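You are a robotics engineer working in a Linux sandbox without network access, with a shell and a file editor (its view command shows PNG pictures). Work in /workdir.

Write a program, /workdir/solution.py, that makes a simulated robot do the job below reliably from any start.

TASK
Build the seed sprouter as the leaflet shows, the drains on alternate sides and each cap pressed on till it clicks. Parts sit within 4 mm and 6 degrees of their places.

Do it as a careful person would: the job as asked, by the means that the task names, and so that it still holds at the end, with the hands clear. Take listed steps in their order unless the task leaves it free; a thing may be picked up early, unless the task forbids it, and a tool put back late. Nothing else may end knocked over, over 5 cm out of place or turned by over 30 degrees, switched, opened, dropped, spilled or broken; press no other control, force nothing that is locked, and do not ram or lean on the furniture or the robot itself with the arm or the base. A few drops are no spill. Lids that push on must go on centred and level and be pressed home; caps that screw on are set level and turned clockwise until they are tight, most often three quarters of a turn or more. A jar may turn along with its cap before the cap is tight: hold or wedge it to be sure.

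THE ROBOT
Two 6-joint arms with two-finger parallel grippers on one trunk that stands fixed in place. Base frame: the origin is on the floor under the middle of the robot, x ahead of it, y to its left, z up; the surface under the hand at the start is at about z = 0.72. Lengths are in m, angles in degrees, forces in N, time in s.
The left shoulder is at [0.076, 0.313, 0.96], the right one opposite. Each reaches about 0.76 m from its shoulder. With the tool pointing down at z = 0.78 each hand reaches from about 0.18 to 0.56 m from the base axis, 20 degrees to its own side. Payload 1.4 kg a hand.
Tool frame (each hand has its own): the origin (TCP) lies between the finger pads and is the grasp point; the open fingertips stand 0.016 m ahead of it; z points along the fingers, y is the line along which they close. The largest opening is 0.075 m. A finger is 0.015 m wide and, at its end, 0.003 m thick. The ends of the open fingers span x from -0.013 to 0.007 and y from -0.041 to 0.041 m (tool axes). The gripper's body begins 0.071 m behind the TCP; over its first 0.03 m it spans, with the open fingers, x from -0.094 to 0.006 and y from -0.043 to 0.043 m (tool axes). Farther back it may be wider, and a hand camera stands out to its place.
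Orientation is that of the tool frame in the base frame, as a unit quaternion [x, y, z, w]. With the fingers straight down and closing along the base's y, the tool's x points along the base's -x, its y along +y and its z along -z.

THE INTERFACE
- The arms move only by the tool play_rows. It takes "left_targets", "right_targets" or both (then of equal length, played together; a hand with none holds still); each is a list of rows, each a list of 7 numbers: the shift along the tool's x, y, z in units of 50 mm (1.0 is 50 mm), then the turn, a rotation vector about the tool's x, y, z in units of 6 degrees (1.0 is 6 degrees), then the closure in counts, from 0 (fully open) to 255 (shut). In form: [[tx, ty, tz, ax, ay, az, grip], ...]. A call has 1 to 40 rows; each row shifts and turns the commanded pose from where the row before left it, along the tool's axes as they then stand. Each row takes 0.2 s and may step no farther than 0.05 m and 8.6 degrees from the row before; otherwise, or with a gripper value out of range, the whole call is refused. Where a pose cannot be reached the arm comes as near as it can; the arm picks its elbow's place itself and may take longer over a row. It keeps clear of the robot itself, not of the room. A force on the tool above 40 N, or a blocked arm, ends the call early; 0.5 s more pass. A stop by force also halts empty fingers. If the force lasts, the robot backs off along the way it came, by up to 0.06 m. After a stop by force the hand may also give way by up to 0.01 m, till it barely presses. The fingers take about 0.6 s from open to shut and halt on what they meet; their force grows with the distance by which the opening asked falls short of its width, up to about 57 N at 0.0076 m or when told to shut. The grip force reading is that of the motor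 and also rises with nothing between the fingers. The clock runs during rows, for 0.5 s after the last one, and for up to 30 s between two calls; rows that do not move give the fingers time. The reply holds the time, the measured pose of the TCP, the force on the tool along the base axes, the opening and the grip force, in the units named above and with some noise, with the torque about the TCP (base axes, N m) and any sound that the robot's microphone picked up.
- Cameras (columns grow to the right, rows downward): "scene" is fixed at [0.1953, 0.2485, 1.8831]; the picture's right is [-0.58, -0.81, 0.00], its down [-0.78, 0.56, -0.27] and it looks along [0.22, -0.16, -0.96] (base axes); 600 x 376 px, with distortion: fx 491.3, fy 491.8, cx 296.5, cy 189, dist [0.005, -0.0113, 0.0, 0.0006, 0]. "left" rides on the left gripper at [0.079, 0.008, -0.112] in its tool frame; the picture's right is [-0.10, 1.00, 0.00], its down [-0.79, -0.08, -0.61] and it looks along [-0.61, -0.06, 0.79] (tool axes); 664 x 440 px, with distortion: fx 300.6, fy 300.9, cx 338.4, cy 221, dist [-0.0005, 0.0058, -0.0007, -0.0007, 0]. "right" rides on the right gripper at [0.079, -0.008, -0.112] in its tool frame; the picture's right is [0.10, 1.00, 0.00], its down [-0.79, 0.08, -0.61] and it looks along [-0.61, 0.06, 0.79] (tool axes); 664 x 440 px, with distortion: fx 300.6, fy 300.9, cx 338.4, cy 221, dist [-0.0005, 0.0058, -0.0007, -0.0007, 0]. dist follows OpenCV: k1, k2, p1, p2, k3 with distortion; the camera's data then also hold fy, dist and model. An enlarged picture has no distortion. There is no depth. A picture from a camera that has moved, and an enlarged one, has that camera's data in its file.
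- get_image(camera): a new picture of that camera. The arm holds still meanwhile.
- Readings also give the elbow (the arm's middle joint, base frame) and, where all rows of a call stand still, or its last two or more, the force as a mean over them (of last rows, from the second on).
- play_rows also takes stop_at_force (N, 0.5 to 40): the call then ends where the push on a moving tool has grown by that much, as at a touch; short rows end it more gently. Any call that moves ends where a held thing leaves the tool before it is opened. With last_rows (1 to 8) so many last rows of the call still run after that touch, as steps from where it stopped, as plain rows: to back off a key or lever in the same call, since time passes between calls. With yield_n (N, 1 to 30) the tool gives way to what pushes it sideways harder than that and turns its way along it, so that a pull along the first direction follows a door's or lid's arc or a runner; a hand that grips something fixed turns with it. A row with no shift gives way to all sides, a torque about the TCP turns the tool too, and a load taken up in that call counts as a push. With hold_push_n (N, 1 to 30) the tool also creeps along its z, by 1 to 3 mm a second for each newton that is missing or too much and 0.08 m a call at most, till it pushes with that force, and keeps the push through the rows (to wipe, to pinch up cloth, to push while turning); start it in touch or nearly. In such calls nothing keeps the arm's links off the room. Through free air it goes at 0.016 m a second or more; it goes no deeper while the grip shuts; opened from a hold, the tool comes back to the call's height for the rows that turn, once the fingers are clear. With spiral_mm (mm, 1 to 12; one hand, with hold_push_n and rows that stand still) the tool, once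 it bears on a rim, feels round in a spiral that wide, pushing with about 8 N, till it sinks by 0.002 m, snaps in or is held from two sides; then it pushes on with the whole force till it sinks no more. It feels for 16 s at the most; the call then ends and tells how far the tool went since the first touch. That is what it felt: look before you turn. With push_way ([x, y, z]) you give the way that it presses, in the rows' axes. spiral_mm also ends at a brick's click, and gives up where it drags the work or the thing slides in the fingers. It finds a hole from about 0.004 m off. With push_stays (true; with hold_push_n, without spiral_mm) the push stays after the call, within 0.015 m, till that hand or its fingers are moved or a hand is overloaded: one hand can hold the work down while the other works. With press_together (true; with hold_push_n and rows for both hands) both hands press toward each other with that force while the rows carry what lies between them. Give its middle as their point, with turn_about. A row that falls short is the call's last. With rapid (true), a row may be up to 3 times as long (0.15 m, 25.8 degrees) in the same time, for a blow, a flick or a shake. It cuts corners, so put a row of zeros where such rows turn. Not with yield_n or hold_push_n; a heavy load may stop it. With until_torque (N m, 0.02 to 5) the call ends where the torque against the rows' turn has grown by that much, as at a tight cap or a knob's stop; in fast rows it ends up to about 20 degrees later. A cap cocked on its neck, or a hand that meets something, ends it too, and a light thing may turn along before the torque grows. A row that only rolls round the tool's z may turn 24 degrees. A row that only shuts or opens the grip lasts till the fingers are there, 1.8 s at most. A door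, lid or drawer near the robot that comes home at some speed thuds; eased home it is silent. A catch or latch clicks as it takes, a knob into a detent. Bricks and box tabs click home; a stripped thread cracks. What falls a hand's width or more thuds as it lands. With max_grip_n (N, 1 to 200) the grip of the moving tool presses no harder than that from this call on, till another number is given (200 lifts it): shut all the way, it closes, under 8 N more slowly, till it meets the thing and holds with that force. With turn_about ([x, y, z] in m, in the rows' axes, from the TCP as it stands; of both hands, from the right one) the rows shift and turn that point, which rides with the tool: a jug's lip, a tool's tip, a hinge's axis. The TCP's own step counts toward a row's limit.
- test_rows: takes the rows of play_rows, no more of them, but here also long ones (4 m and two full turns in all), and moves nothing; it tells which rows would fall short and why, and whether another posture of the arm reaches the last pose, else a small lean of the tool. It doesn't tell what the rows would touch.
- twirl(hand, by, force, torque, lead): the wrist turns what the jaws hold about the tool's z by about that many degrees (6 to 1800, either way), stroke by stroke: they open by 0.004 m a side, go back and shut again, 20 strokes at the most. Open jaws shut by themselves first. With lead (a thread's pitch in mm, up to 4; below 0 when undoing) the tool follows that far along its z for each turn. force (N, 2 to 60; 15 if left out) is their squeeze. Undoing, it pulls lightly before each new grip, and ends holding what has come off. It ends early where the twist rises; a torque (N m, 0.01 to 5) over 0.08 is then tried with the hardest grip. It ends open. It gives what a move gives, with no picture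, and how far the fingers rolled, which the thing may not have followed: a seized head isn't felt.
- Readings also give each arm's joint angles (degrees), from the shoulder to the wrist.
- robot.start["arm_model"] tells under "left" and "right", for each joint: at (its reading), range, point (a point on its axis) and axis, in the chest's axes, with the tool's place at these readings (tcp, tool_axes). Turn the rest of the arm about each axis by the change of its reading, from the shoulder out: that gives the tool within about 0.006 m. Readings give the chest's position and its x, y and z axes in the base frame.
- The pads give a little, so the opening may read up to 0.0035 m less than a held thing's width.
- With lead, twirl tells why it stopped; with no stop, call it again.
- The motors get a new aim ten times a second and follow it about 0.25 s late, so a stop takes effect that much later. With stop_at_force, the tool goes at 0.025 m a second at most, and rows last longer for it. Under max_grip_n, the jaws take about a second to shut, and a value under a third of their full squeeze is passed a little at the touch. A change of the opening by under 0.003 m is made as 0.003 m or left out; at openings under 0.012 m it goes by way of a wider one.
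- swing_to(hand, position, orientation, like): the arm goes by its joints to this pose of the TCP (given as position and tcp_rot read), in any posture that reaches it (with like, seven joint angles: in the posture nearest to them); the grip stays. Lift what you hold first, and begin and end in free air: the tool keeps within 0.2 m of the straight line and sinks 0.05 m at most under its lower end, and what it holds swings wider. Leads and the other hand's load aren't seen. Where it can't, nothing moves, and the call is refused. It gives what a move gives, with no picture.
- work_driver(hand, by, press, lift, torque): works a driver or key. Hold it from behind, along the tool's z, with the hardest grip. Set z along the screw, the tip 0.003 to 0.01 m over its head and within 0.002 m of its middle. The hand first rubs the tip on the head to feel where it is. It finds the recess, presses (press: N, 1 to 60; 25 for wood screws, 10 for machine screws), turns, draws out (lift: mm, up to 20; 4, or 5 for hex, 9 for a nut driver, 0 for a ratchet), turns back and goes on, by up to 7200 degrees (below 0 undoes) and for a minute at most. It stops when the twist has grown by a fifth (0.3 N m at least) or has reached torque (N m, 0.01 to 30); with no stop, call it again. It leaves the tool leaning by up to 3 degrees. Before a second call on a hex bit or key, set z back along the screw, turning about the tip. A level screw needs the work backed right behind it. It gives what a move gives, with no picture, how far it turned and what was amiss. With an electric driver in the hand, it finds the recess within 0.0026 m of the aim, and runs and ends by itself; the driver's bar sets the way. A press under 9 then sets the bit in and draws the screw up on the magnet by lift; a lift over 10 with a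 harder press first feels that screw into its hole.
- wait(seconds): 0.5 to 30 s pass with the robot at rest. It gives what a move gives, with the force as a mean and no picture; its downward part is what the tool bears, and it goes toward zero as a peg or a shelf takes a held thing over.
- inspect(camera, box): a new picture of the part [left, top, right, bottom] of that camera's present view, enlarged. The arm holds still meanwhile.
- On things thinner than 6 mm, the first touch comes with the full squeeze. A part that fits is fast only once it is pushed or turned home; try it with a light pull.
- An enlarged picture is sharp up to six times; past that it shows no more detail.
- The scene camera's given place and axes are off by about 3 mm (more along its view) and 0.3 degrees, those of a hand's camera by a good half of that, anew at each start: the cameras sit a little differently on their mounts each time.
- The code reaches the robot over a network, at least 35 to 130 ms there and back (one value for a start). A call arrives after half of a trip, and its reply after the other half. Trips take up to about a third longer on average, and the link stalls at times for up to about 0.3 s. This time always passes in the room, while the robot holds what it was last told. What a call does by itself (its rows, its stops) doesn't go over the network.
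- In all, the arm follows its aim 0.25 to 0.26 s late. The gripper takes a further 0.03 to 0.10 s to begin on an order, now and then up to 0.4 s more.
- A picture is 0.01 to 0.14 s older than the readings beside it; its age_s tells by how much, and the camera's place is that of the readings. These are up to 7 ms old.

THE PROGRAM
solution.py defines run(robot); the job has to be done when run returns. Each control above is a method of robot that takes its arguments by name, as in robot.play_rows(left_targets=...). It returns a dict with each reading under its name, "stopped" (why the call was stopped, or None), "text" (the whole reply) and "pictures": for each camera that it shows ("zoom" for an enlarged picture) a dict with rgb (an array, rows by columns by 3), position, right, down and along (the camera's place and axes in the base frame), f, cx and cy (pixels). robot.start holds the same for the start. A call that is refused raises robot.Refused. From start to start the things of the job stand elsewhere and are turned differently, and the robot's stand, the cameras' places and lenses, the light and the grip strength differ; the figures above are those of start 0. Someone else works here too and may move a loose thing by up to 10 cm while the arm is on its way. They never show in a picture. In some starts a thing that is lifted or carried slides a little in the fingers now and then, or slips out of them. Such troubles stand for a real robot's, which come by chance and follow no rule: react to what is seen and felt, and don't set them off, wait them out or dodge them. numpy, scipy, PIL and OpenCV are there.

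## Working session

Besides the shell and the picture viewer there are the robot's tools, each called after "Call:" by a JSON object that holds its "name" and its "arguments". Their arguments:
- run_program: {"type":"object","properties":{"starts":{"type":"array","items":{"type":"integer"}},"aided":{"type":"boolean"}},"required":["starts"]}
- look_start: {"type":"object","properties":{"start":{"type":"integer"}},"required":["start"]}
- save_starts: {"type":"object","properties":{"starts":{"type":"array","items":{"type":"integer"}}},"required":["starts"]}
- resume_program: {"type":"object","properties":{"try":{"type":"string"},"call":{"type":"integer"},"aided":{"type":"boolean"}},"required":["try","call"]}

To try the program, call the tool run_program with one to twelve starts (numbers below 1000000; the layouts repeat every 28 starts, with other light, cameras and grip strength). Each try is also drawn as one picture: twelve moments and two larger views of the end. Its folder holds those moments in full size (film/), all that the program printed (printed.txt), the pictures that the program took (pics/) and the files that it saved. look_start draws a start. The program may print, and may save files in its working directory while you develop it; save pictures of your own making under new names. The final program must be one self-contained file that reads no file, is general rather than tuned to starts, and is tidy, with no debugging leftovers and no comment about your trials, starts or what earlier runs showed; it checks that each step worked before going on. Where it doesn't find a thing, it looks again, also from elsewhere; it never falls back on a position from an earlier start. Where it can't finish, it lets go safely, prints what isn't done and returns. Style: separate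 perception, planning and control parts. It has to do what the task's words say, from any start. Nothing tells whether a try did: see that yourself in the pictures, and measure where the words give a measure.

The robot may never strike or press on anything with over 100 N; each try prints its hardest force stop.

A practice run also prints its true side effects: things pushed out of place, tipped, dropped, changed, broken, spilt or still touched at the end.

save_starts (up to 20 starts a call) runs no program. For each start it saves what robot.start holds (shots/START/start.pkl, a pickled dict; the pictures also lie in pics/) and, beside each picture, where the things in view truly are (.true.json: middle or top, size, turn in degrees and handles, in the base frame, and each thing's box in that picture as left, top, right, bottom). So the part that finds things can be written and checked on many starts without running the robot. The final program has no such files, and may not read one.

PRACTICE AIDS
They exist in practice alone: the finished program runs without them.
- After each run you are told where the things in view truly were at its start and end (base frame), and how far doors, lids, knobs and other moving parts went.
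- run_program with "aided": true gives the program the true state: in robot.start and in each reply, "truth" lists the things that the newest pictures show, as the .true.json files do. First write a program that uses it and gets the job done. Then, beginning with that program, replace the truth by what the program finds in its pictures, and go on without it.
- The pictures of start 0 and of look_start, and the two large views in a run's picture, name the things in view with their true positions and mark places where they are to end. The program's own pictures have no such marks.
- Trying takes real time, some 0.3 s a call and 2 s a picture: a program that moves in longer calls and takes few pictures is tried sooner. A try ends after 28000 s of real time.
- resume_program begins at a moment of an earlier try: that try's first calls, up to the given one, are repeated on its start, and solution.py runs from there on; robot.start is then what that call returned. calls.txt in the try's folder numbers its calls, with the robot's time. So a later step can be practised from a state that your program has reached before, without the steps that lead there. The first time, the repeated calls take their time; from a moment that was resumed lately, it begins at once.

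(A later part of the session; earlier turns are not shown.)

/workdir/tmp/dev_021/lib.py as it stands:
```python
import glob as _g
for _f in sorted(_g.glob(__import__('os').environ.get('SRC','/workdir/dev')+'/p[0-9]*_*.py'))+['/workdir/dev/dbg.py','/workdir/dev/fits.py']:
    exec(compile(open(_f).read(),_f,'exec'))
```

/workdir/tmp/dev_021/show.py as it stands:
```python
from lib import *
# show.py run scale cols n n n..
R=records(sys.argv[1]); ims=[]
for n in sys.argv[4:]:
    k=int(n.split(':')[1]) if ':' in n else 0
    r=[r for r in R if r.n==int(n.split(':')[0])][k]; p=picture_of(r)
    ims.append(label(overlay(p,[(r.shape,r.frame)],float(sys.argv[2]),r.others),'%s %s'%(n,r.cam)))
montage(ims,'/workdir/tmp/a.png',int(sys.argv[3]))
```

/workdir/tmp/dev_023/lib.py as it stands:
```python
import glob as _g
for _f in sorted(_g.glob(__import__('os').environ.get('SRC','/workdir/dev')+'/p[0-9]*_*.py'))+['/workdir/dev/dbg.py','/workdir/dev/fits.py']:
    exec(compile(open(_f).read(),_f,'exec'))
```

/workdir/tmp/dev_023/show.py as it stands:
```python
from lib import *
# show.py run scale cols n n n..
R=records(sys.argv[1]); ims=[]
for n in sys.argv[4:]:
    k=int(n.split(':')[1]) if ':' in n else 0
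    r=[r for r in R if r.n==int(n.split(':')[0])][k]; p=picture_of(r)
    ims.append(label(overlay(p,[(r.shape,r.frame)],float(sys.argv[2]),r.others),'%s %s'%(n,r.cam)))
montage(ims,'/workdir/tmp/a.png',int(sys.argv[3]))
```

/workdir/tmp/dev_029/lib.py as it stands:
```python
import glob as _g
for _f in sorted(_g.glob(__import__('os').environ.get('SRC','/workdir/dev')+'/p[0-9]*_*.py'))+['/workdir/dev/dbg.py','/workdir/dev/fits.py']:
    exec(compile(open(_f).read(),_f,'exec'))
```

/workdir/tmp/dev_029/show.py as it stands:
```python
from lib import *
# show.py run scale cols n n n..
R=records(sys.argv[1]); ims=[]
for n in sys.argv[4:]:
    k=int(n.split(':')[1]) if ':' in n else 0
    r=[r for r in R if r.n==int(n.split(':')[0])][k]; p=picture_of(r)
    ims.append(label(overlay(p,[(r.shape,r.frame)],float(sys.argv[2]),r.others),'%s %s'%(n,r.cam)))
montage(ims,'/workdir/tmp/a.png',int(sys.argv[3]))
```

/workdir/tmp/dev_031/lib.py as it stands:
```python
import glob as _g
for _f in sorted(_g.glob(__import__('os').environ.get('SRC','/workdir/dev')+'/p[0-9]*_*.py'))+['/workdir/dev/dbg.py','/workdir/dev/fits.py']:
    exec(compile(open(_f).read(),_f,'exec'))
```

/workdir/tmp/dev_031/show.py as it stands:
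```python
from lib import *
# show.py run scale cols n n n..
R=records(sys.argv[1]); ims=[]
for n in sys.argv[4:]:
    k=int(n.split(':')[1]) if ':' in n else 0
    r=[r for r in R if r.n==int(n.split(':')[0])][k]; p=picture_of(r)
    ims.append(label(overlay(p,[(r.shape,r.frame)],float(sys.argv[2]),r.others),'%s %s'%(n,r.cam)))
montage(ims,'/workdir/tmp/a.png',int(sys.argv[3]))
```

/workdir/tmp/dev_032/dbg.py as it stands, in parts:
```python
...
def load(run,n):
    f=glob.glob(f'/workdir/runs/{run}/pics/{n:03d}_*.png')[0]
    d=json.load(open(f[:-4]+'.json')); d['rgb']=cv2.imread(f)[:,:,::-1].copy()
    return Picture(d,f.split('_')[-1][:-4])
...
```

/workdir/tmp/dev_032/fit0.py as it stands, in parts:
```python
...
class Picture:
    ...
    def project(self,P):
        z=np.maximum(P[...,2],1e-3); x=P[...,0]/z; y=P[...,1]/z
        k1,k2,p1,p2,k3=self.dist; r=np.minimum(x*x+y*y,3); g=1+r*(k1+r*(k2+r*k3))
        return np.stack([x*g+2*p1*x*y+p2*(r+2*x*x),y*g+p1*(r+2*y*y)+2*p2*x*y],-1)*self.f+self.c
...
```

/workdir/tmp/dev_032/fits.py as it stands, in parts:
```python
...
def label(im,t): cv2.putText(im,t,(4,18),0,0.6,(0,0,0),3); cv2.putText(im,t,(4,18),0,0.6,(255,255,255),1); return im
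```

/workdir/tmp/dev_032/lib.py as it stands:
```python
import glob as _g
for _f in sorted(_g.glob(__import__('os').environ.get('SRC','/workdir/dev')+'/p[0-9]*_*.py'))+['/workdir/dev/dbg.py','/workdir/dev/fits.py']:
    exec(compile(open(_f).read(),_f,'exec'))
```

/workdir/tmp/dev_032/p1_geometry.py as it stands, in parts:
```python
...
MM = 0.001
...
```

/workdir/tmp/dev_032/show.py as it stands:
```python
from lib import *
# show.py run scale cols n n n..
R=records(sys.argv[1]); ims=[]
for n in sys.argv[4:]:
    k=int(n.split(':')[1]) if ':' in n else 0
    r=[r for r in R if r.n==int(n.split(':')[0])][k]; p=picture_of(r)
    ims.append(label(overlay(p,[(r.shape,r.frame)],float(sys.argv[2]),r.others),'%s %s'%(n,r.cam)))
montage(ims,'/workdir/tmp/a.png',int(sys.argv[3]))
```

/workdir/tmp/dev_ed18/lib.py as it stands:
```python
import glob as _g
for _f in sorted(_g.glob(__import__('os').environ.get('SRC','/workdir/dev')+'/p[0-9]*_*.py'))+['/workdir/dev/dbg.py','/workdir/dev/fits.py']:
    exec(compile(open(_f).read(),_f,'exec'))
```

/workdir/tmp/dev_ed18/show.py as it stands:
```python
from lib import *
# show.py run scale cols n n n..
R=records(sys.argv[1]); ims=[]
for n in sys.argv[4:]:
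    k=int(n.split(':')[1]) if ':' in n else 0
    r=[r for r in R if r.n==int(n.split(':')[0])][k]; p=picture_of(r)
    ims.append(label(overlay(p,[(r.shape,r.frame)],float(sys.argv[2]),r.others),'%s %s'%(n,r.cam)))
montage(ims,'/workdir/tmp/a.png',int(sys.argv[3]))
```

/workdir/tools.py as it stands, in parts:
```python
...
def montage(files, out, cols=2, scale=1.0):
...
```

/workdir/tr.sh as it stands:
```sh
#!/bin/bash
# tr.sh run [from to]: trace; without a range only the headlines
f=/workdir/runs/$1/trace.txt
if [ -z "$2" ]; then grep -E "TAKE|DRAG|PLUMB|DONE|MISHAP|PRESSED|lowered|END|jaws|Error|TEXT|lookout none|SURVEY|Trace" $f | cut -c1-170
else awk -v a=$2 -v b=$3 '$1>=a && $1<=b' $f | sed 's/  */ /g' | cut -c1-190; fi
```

```bash
cd /workdir/dev; ../tr.sh 032_start102 292 318 | grep -v loosen | cut -c1-150 | head -80; cat > m2.py <<'EOF'
import pickle,glob,numpy as np
D=sum([pickle.load(open(f,'rb')) for f in glob.glob('/workdir/tmp/m1_*.pkl')],[])
print(len(D))
for name in ('siphon cap','vent cap'):
  for top in (True,False):
    for lo,hi in ((0.1,0.25),(0.25,0.4),(0.4,0.6),(0.6,0.8),(0.8,1.01)):
        v=np.array([d[10] for d in D if d[4]==name and d[8]==top and lo<=d[9]<hi and np.isfinite(d[10]) and d[6]>0.8 and d[3]!='scene'])
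        if len(v): print(name,top,lo,len(v),np.round(np.percentile(v,[0,1,5,50,95,99,100]),2))
print('odd: top facing but dark')
for d in D:
    if d[8] and d[10]<0.9 and d[6]>0.68: print(d[0],d[1],d[2],d[3],d[4],*np.round(d[5:8],2),np.round(d[9:],2))
print('bottom facing')
for d in D:
    if not d[8] and d[6]>0.72: print(d[0],d[1],d[2],d[3],d[4],*np.round(d[5:8],2),np.round(d[9:],2))
EOF
python3 m2.py | cut -c1-120 | head -220
```

```text
 292 316.7 fit l x5.9 divider n84 m0.99 0.00 r0.00 s0.99 [-0.0 0.4 -0.3|-0.6 0.1 0.1] sd [1.6 1.6 1.6|1.5 1.5 1.5]
 292 316.7 DONE divider rel [0.5 0.0 -1.2|0.1 0.1 0.0] at (422,49,83.4 y90.3 t0.2)
 292 316.7 tick divider
 292 316.7 TAKE siphon cap (409,519,0.0 y-0.0 t0.0) left lean 0 cost 1.6 
 293 322.6 play r 17 d=432.2 g207 (289.4 -344.0 270.4) F [3.3, -0.6, 1.2] o=14.0 
 294 323.7 play l 2 d=0.0 g139 (394.4 225.3 328.9) F [-2.3, 1.0, -2.1] o=34.0 
 295 327.3 play l 15 d=395.2 g139 (411.1 523.4 96.8) F [0.6, -0.3, 0.8] o=34.0 
 296 327.3 fit l x5.9 siphon cap n86 m0.90 0.00 r0.00 s0.90 [-1.0 0.7 1.2|0.0 0.4 -0.0] sd [2.3 2.4 2.1|0.6 0.6 0.6]
 297 327.3 fit s x6.2 seed tray n140 m0.82 0.83 r0.88 s0.84 [0.1 0.0 -0.1|0.0 -0.1 -0.0] sd [1.1 1.3 0.9|0.2 0.2 0.3]
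 297 327.3 fit s x6.2 seed tray n140 m0.82 0.83 r0.87 s0.83 [0.0 -0.0 -0.0|0.0 -0.1 -0.0] sd [4.4 4.4 0.9|0.3 0.3 2.8]
 298 327.3 fit s x6.2 siphon cap n87 m0.39 0.00 r0.00 s0.39 [-0.6 -0.0 0.1|-0.0 0.0 0.0] sd [1.3 1.4 1.1|0.3 0.3 0.3]
 298 327.3 fit s x6.2 siphon cap n87 m0.39 0.00 r0.00 s0.39 [-0.5 0.2 -0.0|-0.0 0.0 0.0] sd [4.4 4.5 1.1|0.3 0.3 0.4]
 298 327.3 FORGET siphon cap (267,454,-0.0 y-0.0 t0.0)
 298 327.3 MISHAP the siphon cap has been moved
 301 327.3 fit r x4.3 divider holder n170 m0.87 0.73 r0.00 s0.82 [-0.2 0.9 -0.4|-0.0 0.2 -0.0] sd [3.4 3.6 2.6|0.6 0.6 0.6]
 302 327.3 fit r x3.8 water tray n176 m0.95 0.80 r0.84 s0.89 [-0.4 0.1 0.4|0.0 0.0 0.0] sd [1.1 0.6 1.1|0.4 0.4 0.4]
 304 327.3 fit s x6.2 divider holder n172 m0.95 0.49 r0.00 s0.80 [1.2 0.6 -1.2|0.2 -0.1 -0.0] sd [1.6 1.1 1.5|0.3 0.3 0.3]
 305 327.3 fit s x6.2 seed tray n141 m0.82 0.83 r0.87 s0.83 [0.0 -0.0 -0.0|0.0 -0.0 -0.0] sd [0.9 1.1 0.7|0.2 0.2 0.3]
 307 327.3 fit s x6.2 siphon cap n87 m0.80 0.00 r0.00 s0.80 [3.0 4.9 -2.2|-0.0 -0.0 -0.0] sd [4.6 5.2 2.3|0.2 0.2 3.0]
 307 327.3 fit s x6.2 siphon cap n86 m0.74 0.31 r0.00 s0.60 [1.6 2.9 -2.2|0.0 -0.0 0.0] sd [4.7 5.2 2.5|0.2 0.2 10.4]
 307 327.3 fit s x6.2 siphon cap n90 m0.45 0.08 r0.00 s0.33 [-0.3 6.8 1.2|0.0 0.0 -13.7] sd [4.7 5.2 2.5|0.2 0.2 10.4]
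 307 327.3 fit s x6.2 siphon cap n76 m0.44 0.34 r0.00 s0.41 [0.7 1.2 -0.0|0.0 -0.0 0.8] sd [4.7 5.2 2.5|0.2 0.2 10.4]
 307 327.3 fit s x6.2 siphon cap n72 m0.71 0.20 r0.00 s0.54 [0.4 2.3 -0.6|0.0 -0.0 -4.2] sd [4.7 5.2 2.5|0.2 0.2 10.4]
 307 327.3 fit s x6.2 siphon cap n79 m0.35 0.12 r0.00 s0.27 [-4.6 1.3 0.0|-0.0 0.0 -1.7] sd [4.7 5.2 2.5|0.2 0.2 10.4]
 307 327.3 fit s x6.2 siphon cap n108 m0.51 0.94 r0.00 s0.65 [-2.8 -3.6 0.7|0.0 0.1 24.5] sd [4.7 5.2 2.5|0.2 0.2 10.4]
 307 327.3 fit s x6.2 siphon cap n101 m0.48 0.95 r0.00 s0.64 [1.4 4.0 1.0|-0.0 -0.0 -4.2] sd [4.7 5.2 2.5|0.2 0.2 10.4]
 307 327.3 fit s x6.2 siphon cap n87 m0.40 0.00 r0.00 s0.40 [-1.4 3.6 0.2|0.0 0.0 -7.0] sd [4.7 5.2 2.5|0.2 0.2 10.4]
 307 327.3 fit s x6.2 siphon cap n87 m0.48 0.00 r0.00 s0.48 [-3.2 2.7 0.5|0.0 -0.0 11.9] sd [4.7 5.2 2.5|0.2 0.2 10.4]
 307 327.3 fit s x6.2 siphon cap n87 m0.59 0.00 r0.00 s0.59 [2.4 2.7 -1.4|-0.0 0.0 -4.0] sd [4.7 5.2 2.5|0.2 0.2 10.4]
 307 327.3 fit s x6.2 siphon cap n87 m0.39 0.00 r0.00 s0.39 [3.5 -1.6 0.4|0.0 0.0 -0.6] sd [4.7 5.2 2.5|0.2 0.2 10.4]
 307 327.3 fit s x6.2 siphon cap n87 m0.39 0.00 r0.00 s0.39 [4.5 1.0 0.3|-0.0 -0.0 0.1] sd [4.7 5.2 2.5|0.2 0.2 10.4]
 307 327.3 fit s x6.2 siphon cap n97 m0.55 0.96 r0.00 s0.69 [-0.7 -2.0 -0.1|-0.0 -0.0 -3.2] sd [4.7 5.2 2.5|0.2 0.2 10.4]
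 311 331.4 play l 2 d=0.0 g255 (410.5 523.8 96.0) F [1.1, 0.3, 0.6] o=0.0 
 312 334.2 play l 11 d=281.6 g255 (264.0 387.2 290.7) F [1.7, 0.6, 1.2] o=0.0 
 313 334.2 fit l x5.7 lid n70 m0.98 0.66 r0.00 s0.88 [-2.9 -1.7 -0.4|-0.2 0.3 -0.2] sd [4.4 4.5 4.7|0.6 0.6 0.6]
 315 334.2 fit l x6.0 siphon cap n86 m0.68 0.00 r0.00 s0.68 [0.2 -0.1 -1.0|0.1 0.0 -0.0] sd [4.0 4.0 2.0|0.3 0.3 3.0]
 315 334.2 fit l x6.0 siphon cap n72 m0.89 0.18 r0.00 s0.65 [0.3 0.0 -3.6|-0.0 0.0 -0.0] sd [4.1 4.1 2.3|0.3 0.3 10.4]
 315 334.2 fit l x6.0 siphon cap n92 m0.32 0.39 r0.00 s0.35 [0.7 0.3 -0.6|0.0 -0.0 0.7] sd [4.1 4.1 2.3|0.3 0.3 10.4]
 315 334.2 fit l x6.0 siphon cap n91 m0.36 0.30 r0.00 s0.34 [-0.1 1.4 -0.8|0.0 -0.0 -2.4] sd [4.1 4.1 2.3|0.3 0.3 10.4]
 315 334.2 fit l x6.0 siphon cap n90 m0.36 0.31 r0.00 s0.34 [-0.8 0.6 -0.0|0.0 -0.0 -7.0] sd [4.1 4.1 2.3|0.3 0.3 10.4]
 315 334.2 fit l x6.0 siphon cap n92 m0.35 0.20 r0.00 s0.30 [1.9 0.4 -0.4|0.0 -0.0 3.2] sd [4.1 4.1 2.3|0.3 0.3 10.4]
 315 334.2 fit l x6.0 siphon cap n92 m0.31 0.45 r0.00 s0.36 [-1.4 0.8 0.1|0.0 0.0 0.8] sd [4.1 4.1 2.3|0.3 0.3 10.4]
 315 334.2 fit l x6.0 siphon cap n87 m0.35 0.00 r0.00 s0.35 [0.7 -0.7 -1.0|-0.0 -0.1 -4.2] sd [4.1 4.1 2.3|0.3 0.3 10.4]
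 315 334.2 fit l x6.0 siphon cap n87 m0.31 0.00 r0.00 s0.31 [0.4 -2.1 -0.1|-0.0 0.1 -7.0] sd [4.1 4.1 2.3|0.3 0.3 10.4]
 315 334.2 fit l x6.0 siphon cap n87 m0.34 0.00 r0.00 s0.34 [-0.5 -0.9 -1.0|0.0 -0.1 -8.0] sd [4.1 4.1 2.3|0.3 0.3 10.4]
 315 334.2 fit l x6.0 siphon cap n86 m0.32 0.00 r0.00 s0.32 [-0.8 -1.0 -0.3|0.0 -0.0 2.9] sd [4.1 4.1 2.3|0.3 0.3 10.4]
 315 334.2 fit l x6.0 siphon cap n86 m0.30 0.00 r0.00 s0.30 [0.7 -1.0 -0.4|0.0 -0.0 0.1] sd [4.1 4.1 2.3|0.3 0.3 10.4]
 315 334.2 fit l x6.0 siphon cap n87 m0.35 0.00 r0.00 s0.35 [0.1 1.0 -1.4|0.1 0.0 12.2] sd [4.1 4.1 2.3|0.3 0.3 10.4]
 315 334.2 fit l x6.0 siphon cap n93 m0.36 0.81 r0.00 s0.51 [1.5 0.5 -0.3|-0.0 -0.0 -5.3] sd [4.1 4.1 2.3|0.3 0.3 10.4]
 316 334.2 fit l x6.0 siphon cap n86 m0.64 0.00 r0.00 s0.64 [0.7 0.7 -2.5|-0.0 -0.0 0.0] sd [4.0 4.1 2.9|0.3 0.3 3.0]
 316 334.2 fit l x6.0 siphon cap n72 m0.82 0.20 r0.00 s0.61 [1.8 1.9 -11.3|-0.0 0.1 -0.0] sd [4.2 4.2 3.1|0.3 0.3 10.4]
 316 334.2 fit l x6.0 siphon cap n92 m0.27 0.40 r0.00 s0.31 [1.1 -0.6 0.2|-0.0 0.0 0.4] sd [4.2 4.2 3.1|0.3 0.3 10.4]
 316 334.2 fit l x6.0 siphon cap n90 m0.32 0.24 r0.00 s0.29 [0.6 1.2 -1.4|0.0 -0.0 -0.3] sd [4.2 4.2 3.1|0.3 0.3 10.4]
 316 334.2 fit l x6.0 siphon cap n90 m0.29 0.38 r0.00 s0.32 [-0.3 0.9 -1.6|0.0 -0.0 -6.1] sd [4.2 4.2 3.1|0.3 0.3 10.4]
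 316 334.2 fit l x6.0 siphon cap n92 m0.32 0.37 r0.00 s0.34 [1.8 1.0 0.4|-0.0 0.0 5.4] sd [4.2 4.2 3.1|0.3 0.3 10.4]
 316 334.2 fit l x6.0 siphon cap n92 m0.32 0.56 r0.00 s0.40 [-1.4 1.0 1.0|0.0 0.0 11.3] sd [4.2 4.2 3.1|0.3 0.3 10.4]
 316 334.2 fit l x6.0 siphon cap n87 m0.33 0.00 r0.00 s0.33 [0.0 -2.2 0.9|-0.0 -0.0 -3.8] sd [4.2 4.2 3.1|0.3 0.3 10.4]
 316 334.2 fit l x6.0 siphon cap n87 m0.30 0.00 r0.00 s0.30 [0.7 -1.7 0.2|-0.0 0.0 -3.6] sd [4.2 4.2 3.1|0.3 0.3 10.4]
 316 334.2 fit l x6.0 siphon cap n87 m0.30 0.00 r0.00 s0.30 [-1.3 -1.3 0.2|0.0 -0.0 -4.0] sd [4.2 4.2 3.1|0.3 0.3 10.4]
 316 334.2 fit l x6.0 siphon cap n86 m0.29 0.00 r0.00 s0.29 [-0.2 -1.3 -1.5|0.0 -0.0 -0.9] sd [4.2 4.2 3.1|0.3 0.3 10.4]
 316 334.2 fit l x6.0 siphon cap n86 m0.33 0.00 r0.00 s0.33 [0.5 0.3 0.4|0.0 0.0 1.7] sd [4.2 4.2 3.1|0.3 0.3 10.4]
 316 334.2 fit l x6.0 siphon cap n87 m0.33 0.00 r0.00 s0.33 [-0.2 1.3 -0.0|-0.0 -0.0 4.6] sd [4.2 4.2 3.1|0.3 0.3 10.4]
 316 334.2 fit l x6.0 siphon cap n93 m0.34 0.84 r0.00 s0.51 [0.7 -1.1 0.1|-0.0 -0.1 -3.7] sd [4.2 4.2 3.1|0.3 0.3 10.4]
 316 334.2 ADD siphon cap (266,453,19.7 y28.7 t179.9) 
 316 334.2 TAKE siphon cap (266,453,17.3 y47.6 t179.3) left lean 140 cost 12.2 RELAY
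 317 338.7 play l 2 d=0.0 g139 (263.5 387.0 290.6) F [2.0, 1.7, 1.0] o=34.0 
 318 341.7 play l 12 d=220.1 g139 (270.4 455.5 87.9) F [0.0, 0.0, 1.6] o=34.0 
1361
siphon cap True 0.1 20 [0.98 0.98 0.98 1.   1.01 1.02 1.02]
siphon cap True 0.25 49 [0.81 0.87 0.97 1.   1.01 1.01 1.02]
siphon cap True 0.4 212 [0.64 0.91 0.98 1.   1.01 1.02 1.02]
siphon cap True 0.6 364 [0.96 0.97 0.99 1.   1.01 1.02 1.04]
siphon cap True 0.8 130 [0.95 0.99 0.99 1.   1.02 1.03 1.03]
siphon cap False 0.1 3 [0.69 0.69 0.7  0.77 0.78 0.78 0.78]
siphon cap False 0.25 15 [0.32 0.32 0.33 0.37 0.69 0.71 0.71]
siphon cap False 0.4 3 [0.37 0.37 0.38 0.44 0.54 0.55 0.55]
siphon cap False 0.6 5 [0.56 0.57 0.64 0.98 1.   1.   1.  ]
siphon cap False 0.8 11 [0.96 0.96 0.97 1.   1.01 1.01 1.01]
vent cap True 0.25 10 [0.98 0.98 0.98 1.   1.03 1.03 1.03]
vent cap True 0.4 49 [0.97 0.97 0.98 1.   1.01 1.02 1.02]
vent cap True 0.6 92 [0.99 0.99 0.99 1.   1.01 1.01 1.02]
vent cap True 0.8 26 [0.99 1.   1.   1.   1.   1.01 1.01]
vent cap False 0.1 3 [0.79 0.79 0.79 0.84 0.86 0.86 0.86]
vent cap False 0.8 3 [1. 1. 1. 1. 1. 1. 1.]
odd: top facing but dark
032_start108 210 0 left siphon cap 0.33 0.77 0.0 [0.51 0.57]
032_start108 261 0 left siphon cap 0.36 0.76 0.0 [0.73 0.59]
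032_start108 263 0 left siphon cap 0.29 0.78 0.0 [0.57 0.62]
032_start108 265 0 left siphon cap 0.27 0.8 0.0 [0.48 0.64]
032_start108 271 0 left siphon cap 0.1 0.74 0.0 [0.71 0.58]
032_start108 367 0 left siphon cap 0.14 0.75 0.0 [0.47 0.56]
032_start108 628 0 left siphon cap 0.16 0.76 0.0 [0.53 0.61]
032_start108 631 0 left siphon cap 0.12 0.8 0.0 [0.3  0.81]
032_start108 634 0 left siphon cap 0.56 0.75 0.0 [0.11 0.55]
032_start108 637 0 left siphon cap 0.29 0.72 0.0 [0.08 0.52]
032_start108 639 0 left siphon cap 0.45 0.75 0.0 [0.11 0.55]
032_start108 870 0 left siphon cap 0.46 0.73 0.0 [0.51 0.54]
032_start108 873 0 left siphon cap 0.2 0.73 0.0 [0.71 0.5 ]
032_start108 875 0 left siphon cap 0.16 0.77 0.0 [0.58 0.55]
032_start108 877 0 left siphon cap 0.19 0.79 0.0 [0.42 0.49]
032_start108 1197 0 left siphon cap 0.16 0.77 0.0 [0.69 0.49]
032_start108 1200 0 left siphon cap 0.81 0.75 0.0 [0.79 0.51]
032_start108 1202 0 left siphon cap 0.11 0.77 0.0 [0.69 0.51]
032_start108 1204 0 left siphon cap 0.2 0.76 0.0 [0.59 0.52]
032_start108 1507 0 left siphon cap 0.65 0.75 0.0 [0.78 0.39]
032_start81 97 0 left siphon cap 0.55 0.9 0.0 [0.   0.88]
020_start2 232 5 left siphon cap 90.35 0.89 0.0 [0.07 0.6 ]
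021_start0 1105 7 left siphon cap 89.97 0.69 0.0 [0.29 0.83]
021_start0 1275 7 left siphon cap 89.86 0.71 0.0 [0.29 0.83]
bottom facing
026_start8 76 1 left siphon cap 179.9 0.81 0.21 [0.7  0.98]
028_start15 107 1 left siphon cap 179.75 0.84 0.13 [0.82 1.01]
028_start24 105 1 left siphon cap 179.7 0.82 0.1 [0.82 0.99]
028_start24 119 1 left siphon cap 179.65 0.79 0.08 [0.72 0.99]
028_start8 78 1 left siphon cap 179.85 0.81 0.2 [0.7  0.99]
028_start8 91 1 left siphon cap 179.68 0.8 0.15 [0.73 1.  ]
028_start8 150 1 left vent cap 179.1 0.84 0.12 [0.87 1.  ]
028_start8 178 1 left vent cap 179.05 0.84 0.09 [0.87 1.  ]
032_start102 315 1 left siphon cap 179.85 0.89 0.18 [0.95 0.99]
032_start102 316 1 left siphon cap 179.71 0.82 0.2 [0.95 1.  ]
032_start102 319 0 left siphon cap 177.33 0.76 0.24 [1. 1.]
032_start102 321 0 left siphon cap 177.4 0.8 0.3 [0.99 0.96]
032_start102 323 0 left siphon cap 177.33 0.85 0.26 [0.99 1.  ]
032_start102 340 3 left siphon cap 89.78 0.73 0.28 [0.84 0.99]
032_start108 210 1 left siphon cap 179.47 0.93 0.54 [0.52 0.55]
032_start108 271 1 left siphon cap 179.55 0.93 0.45 [0.72 0.56]
032_start90 165 1 left siphon cap 179.98 0.77 0.15 [0.88  nan]
032_start99 665 0 left vent cap 90.27 0.92 0.86 [0.12 0.86]
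032_start99 667 0 left vent cap 90.14 0.9 0.83 [0.13 0.84]
032_start99 669 0 left vent cap 90.28 0.96 0.76 [0.16 0.79]
020_start0 260 1 left siphon cap 179.7 0.81 0.16 [0.98 1.  ]
020_start0 350 0 left siphon cap 88.01 0.87 0.77 [0.2  0.77]
020_start0 355 0 left siphon cap 87.73 0.91 0.69 [0.25 0.55]
020_start0 376 0 left siphon cap 88.14 0.9 0.82 [0.   0.96]
020_start0 379 0 left siphon cap 88.0 0.91 0.8 [0.   0.98]
020_start0 410 0 left siphon cap 87.82 0.9 0.74 [0.   0.97]
020_start2 252 1 left siphon cap 179.86 0.82 0.19 [0.92 1.01]
020_start2 259 0 scene siphon cap 88.63 0.82 0.85 [0.02 1.  ]
020_start2 314 0 left siphon cap 89.06 0.73 0.36 [0.33 0.97]
020_start2 626 1 left siphon cap 179.61 0.86 0.25 [0.9 1. ]
020_start3 295 2 right siphon cap 88.81 0.75 0.65 [0.38 0.74]
020_start3 360 2 right siphon cap 88.85 0.85 0.91 [0.01 1.06]
020_start6 174 1 left siphon cap 179.72 0.87 0.41 [0.84 1.  ]
020_start6 194 1 left siphon cap 179.71 0.89 0.48 [0.8  0.97]
020_start7 231 0 left siphon cap 90.05 0.89 0.69 [0.44 0.37]
020_start7 236 0 left siphon cap 89.79 0.93 0.65 [0.53 0.44]
020_start7 241 0 left siphon cap 90.14 0.93 0.71 [0.33 0.38]
020_start7 249 0 left siphon cap 89.86 0.94 0.65 [0.32 0.38]
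020_start7 257 0 left siphon cap 90.09 0.93 0.73 [0.33 0.34]
020_start7 265 0 left siphon cap 90.0 0.93 0.74 [0.32 0.39]
020_start7 273 0 left siphon cap 90.04 0.91 0.71 [0.33 0.35]
020_start7 281 0 left siphon cap 89.91 0.93 0.74 [0.32 0.34]
020_start7 286 0 left siphon cap 90.01 0.93 0.67 [0.32 0.34]
020_start7 291 0 left siphon cap 89.9 0.92 0.7 [0.32 0.37]
020_start7 296 0 left siphon cap 89.89 0.94 0.64 [0.32 0.37]
020_start7 301 0 left siphon cap 89.97 0.93 0.69 [0.32 0.37]
020_start7 306 0 left siphon cap 89.88 0.93 0.66 [0.32 0.36]
020_start7 311 0 left siphon cap 89.99 0.93 0.69 [0.32 0.32]
021_start0 577 3 left siphon cap 88.98 0.78 0.86 [0.26 0.71]
021_start0 588 4 left siphon cap 88.88 0.81 0.66 [0.38 0.71]
021_start0 589 3 left siphon cap 90.21 0.73 0.48 [0.41 0.75]
021_start0 600 0 left siphon cap 88.29 0.87 0.82 [0.2  0.78]
021_start0 604 0 left siphon cap 87.87 0.92 0.74 [0.24 0.69]
021_start0 606 0 left siphon cap 88.14 0.92 0.71 [0.31 0.68]
021_start0 643 1 scene siphon cap 179.84 0.78 0.19 [0.98 1.  ]
021_start0 655 1 left siphon cap 179.69 0.77 0.05 [0.86 1.  ]
021_start0 1173 13 left siphon cap 89.06 0.76 0.83 [0.27 0.55]
021_start0 1174 13 left siphon cap 88.94 0.75 0.93 [0.26 0.61]
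021_start0 1341 13 left siphon cap 89.0 0.74 0.86 [0.27 0.55]
021_start0 1533 1 left vent cap 179.54 0.85 0.07 [0.89 1.  ]
027_start52 160 1 left vent cap 179.63 0.77 0.27 [0.84 1.  ]
030_start68 454 1 left siphon cap 179.58 0.74 0.06 [0.82 1.  ]
030_start74 172 1 left siphon cap 179.66 0.85 0.11 [0.9  0.99]
```

```bash
cd /workdir/dev; python3 show.py 032_start102 0.6 3 28:0 298:0 307:0 316:0 316:1 323:0
```

```text
(no output)
```

View /workdir/tmp/a.png

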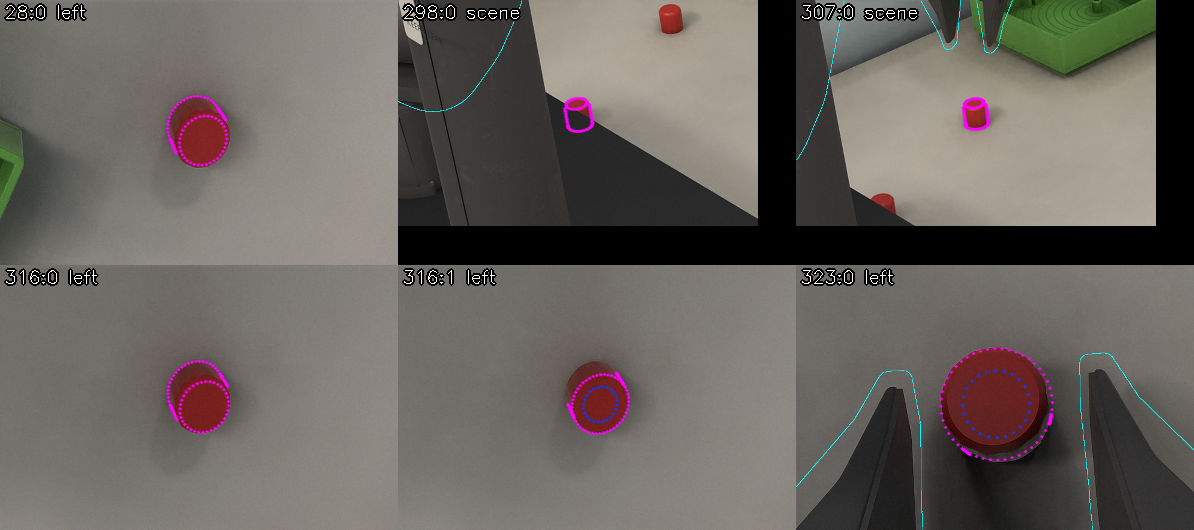

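```bash
cd /workdir/dev; cat > m3.py <<'EOF'
from lib import *
ims=[]
for run in sys.argv[1:]:
    f=f'/workdir/runs/{run}/pics/000_scene.png'
    d=json.load(open(f[:-4]+'.json')); d['rgb']=cv2.imread(f)[:,:,::-1].copy(); p=Picture(d,'scene')
    print(run,np.round(p.eye,3))
    im=cv2.imread(f)
    for b in ((-100,-440,785),(168,440,862)),:
        c=np.array(list(itertools.product(*zip(*b))))*MM
        o=cv2.convexHull(np.clip(p.project(c),-5000,5000).round().astype(np.int32)); cv2.polylines(im,[o],True,(0,255,255),1)
    ims.append(label(cv2.resize(im,(520,326)),run))
montage(ims,'/workdir/tmp/a.png',3)
EOF
python3 m3.py $(cd ../runs; ls -d 032_*)
```

```text
032_start100 [ 0.173 -0.74   1.561]
032_start102 [-0.388 -0.651  1.528]
032_start108 [ 0.224 -0.041  1.861]
032_start121 [ 0.177 -0.777  1.519]
032_start69 [ 0.286 -0.719  1.401]
032_start76 [ 0.185 -0.14   1.81 ]
032_start78 [ 0.076 -0.719  1.878]
032_start81 [-0.043 -0.647  1.118]
032_start84 [-0.197 -0.438  1.968]
032_start90 [ 0.153 -0.824  1.196]
032_start96 [ 0.31  -0.563  1.476]
032_start99 [ 0.083 -0.823  1.131]
```

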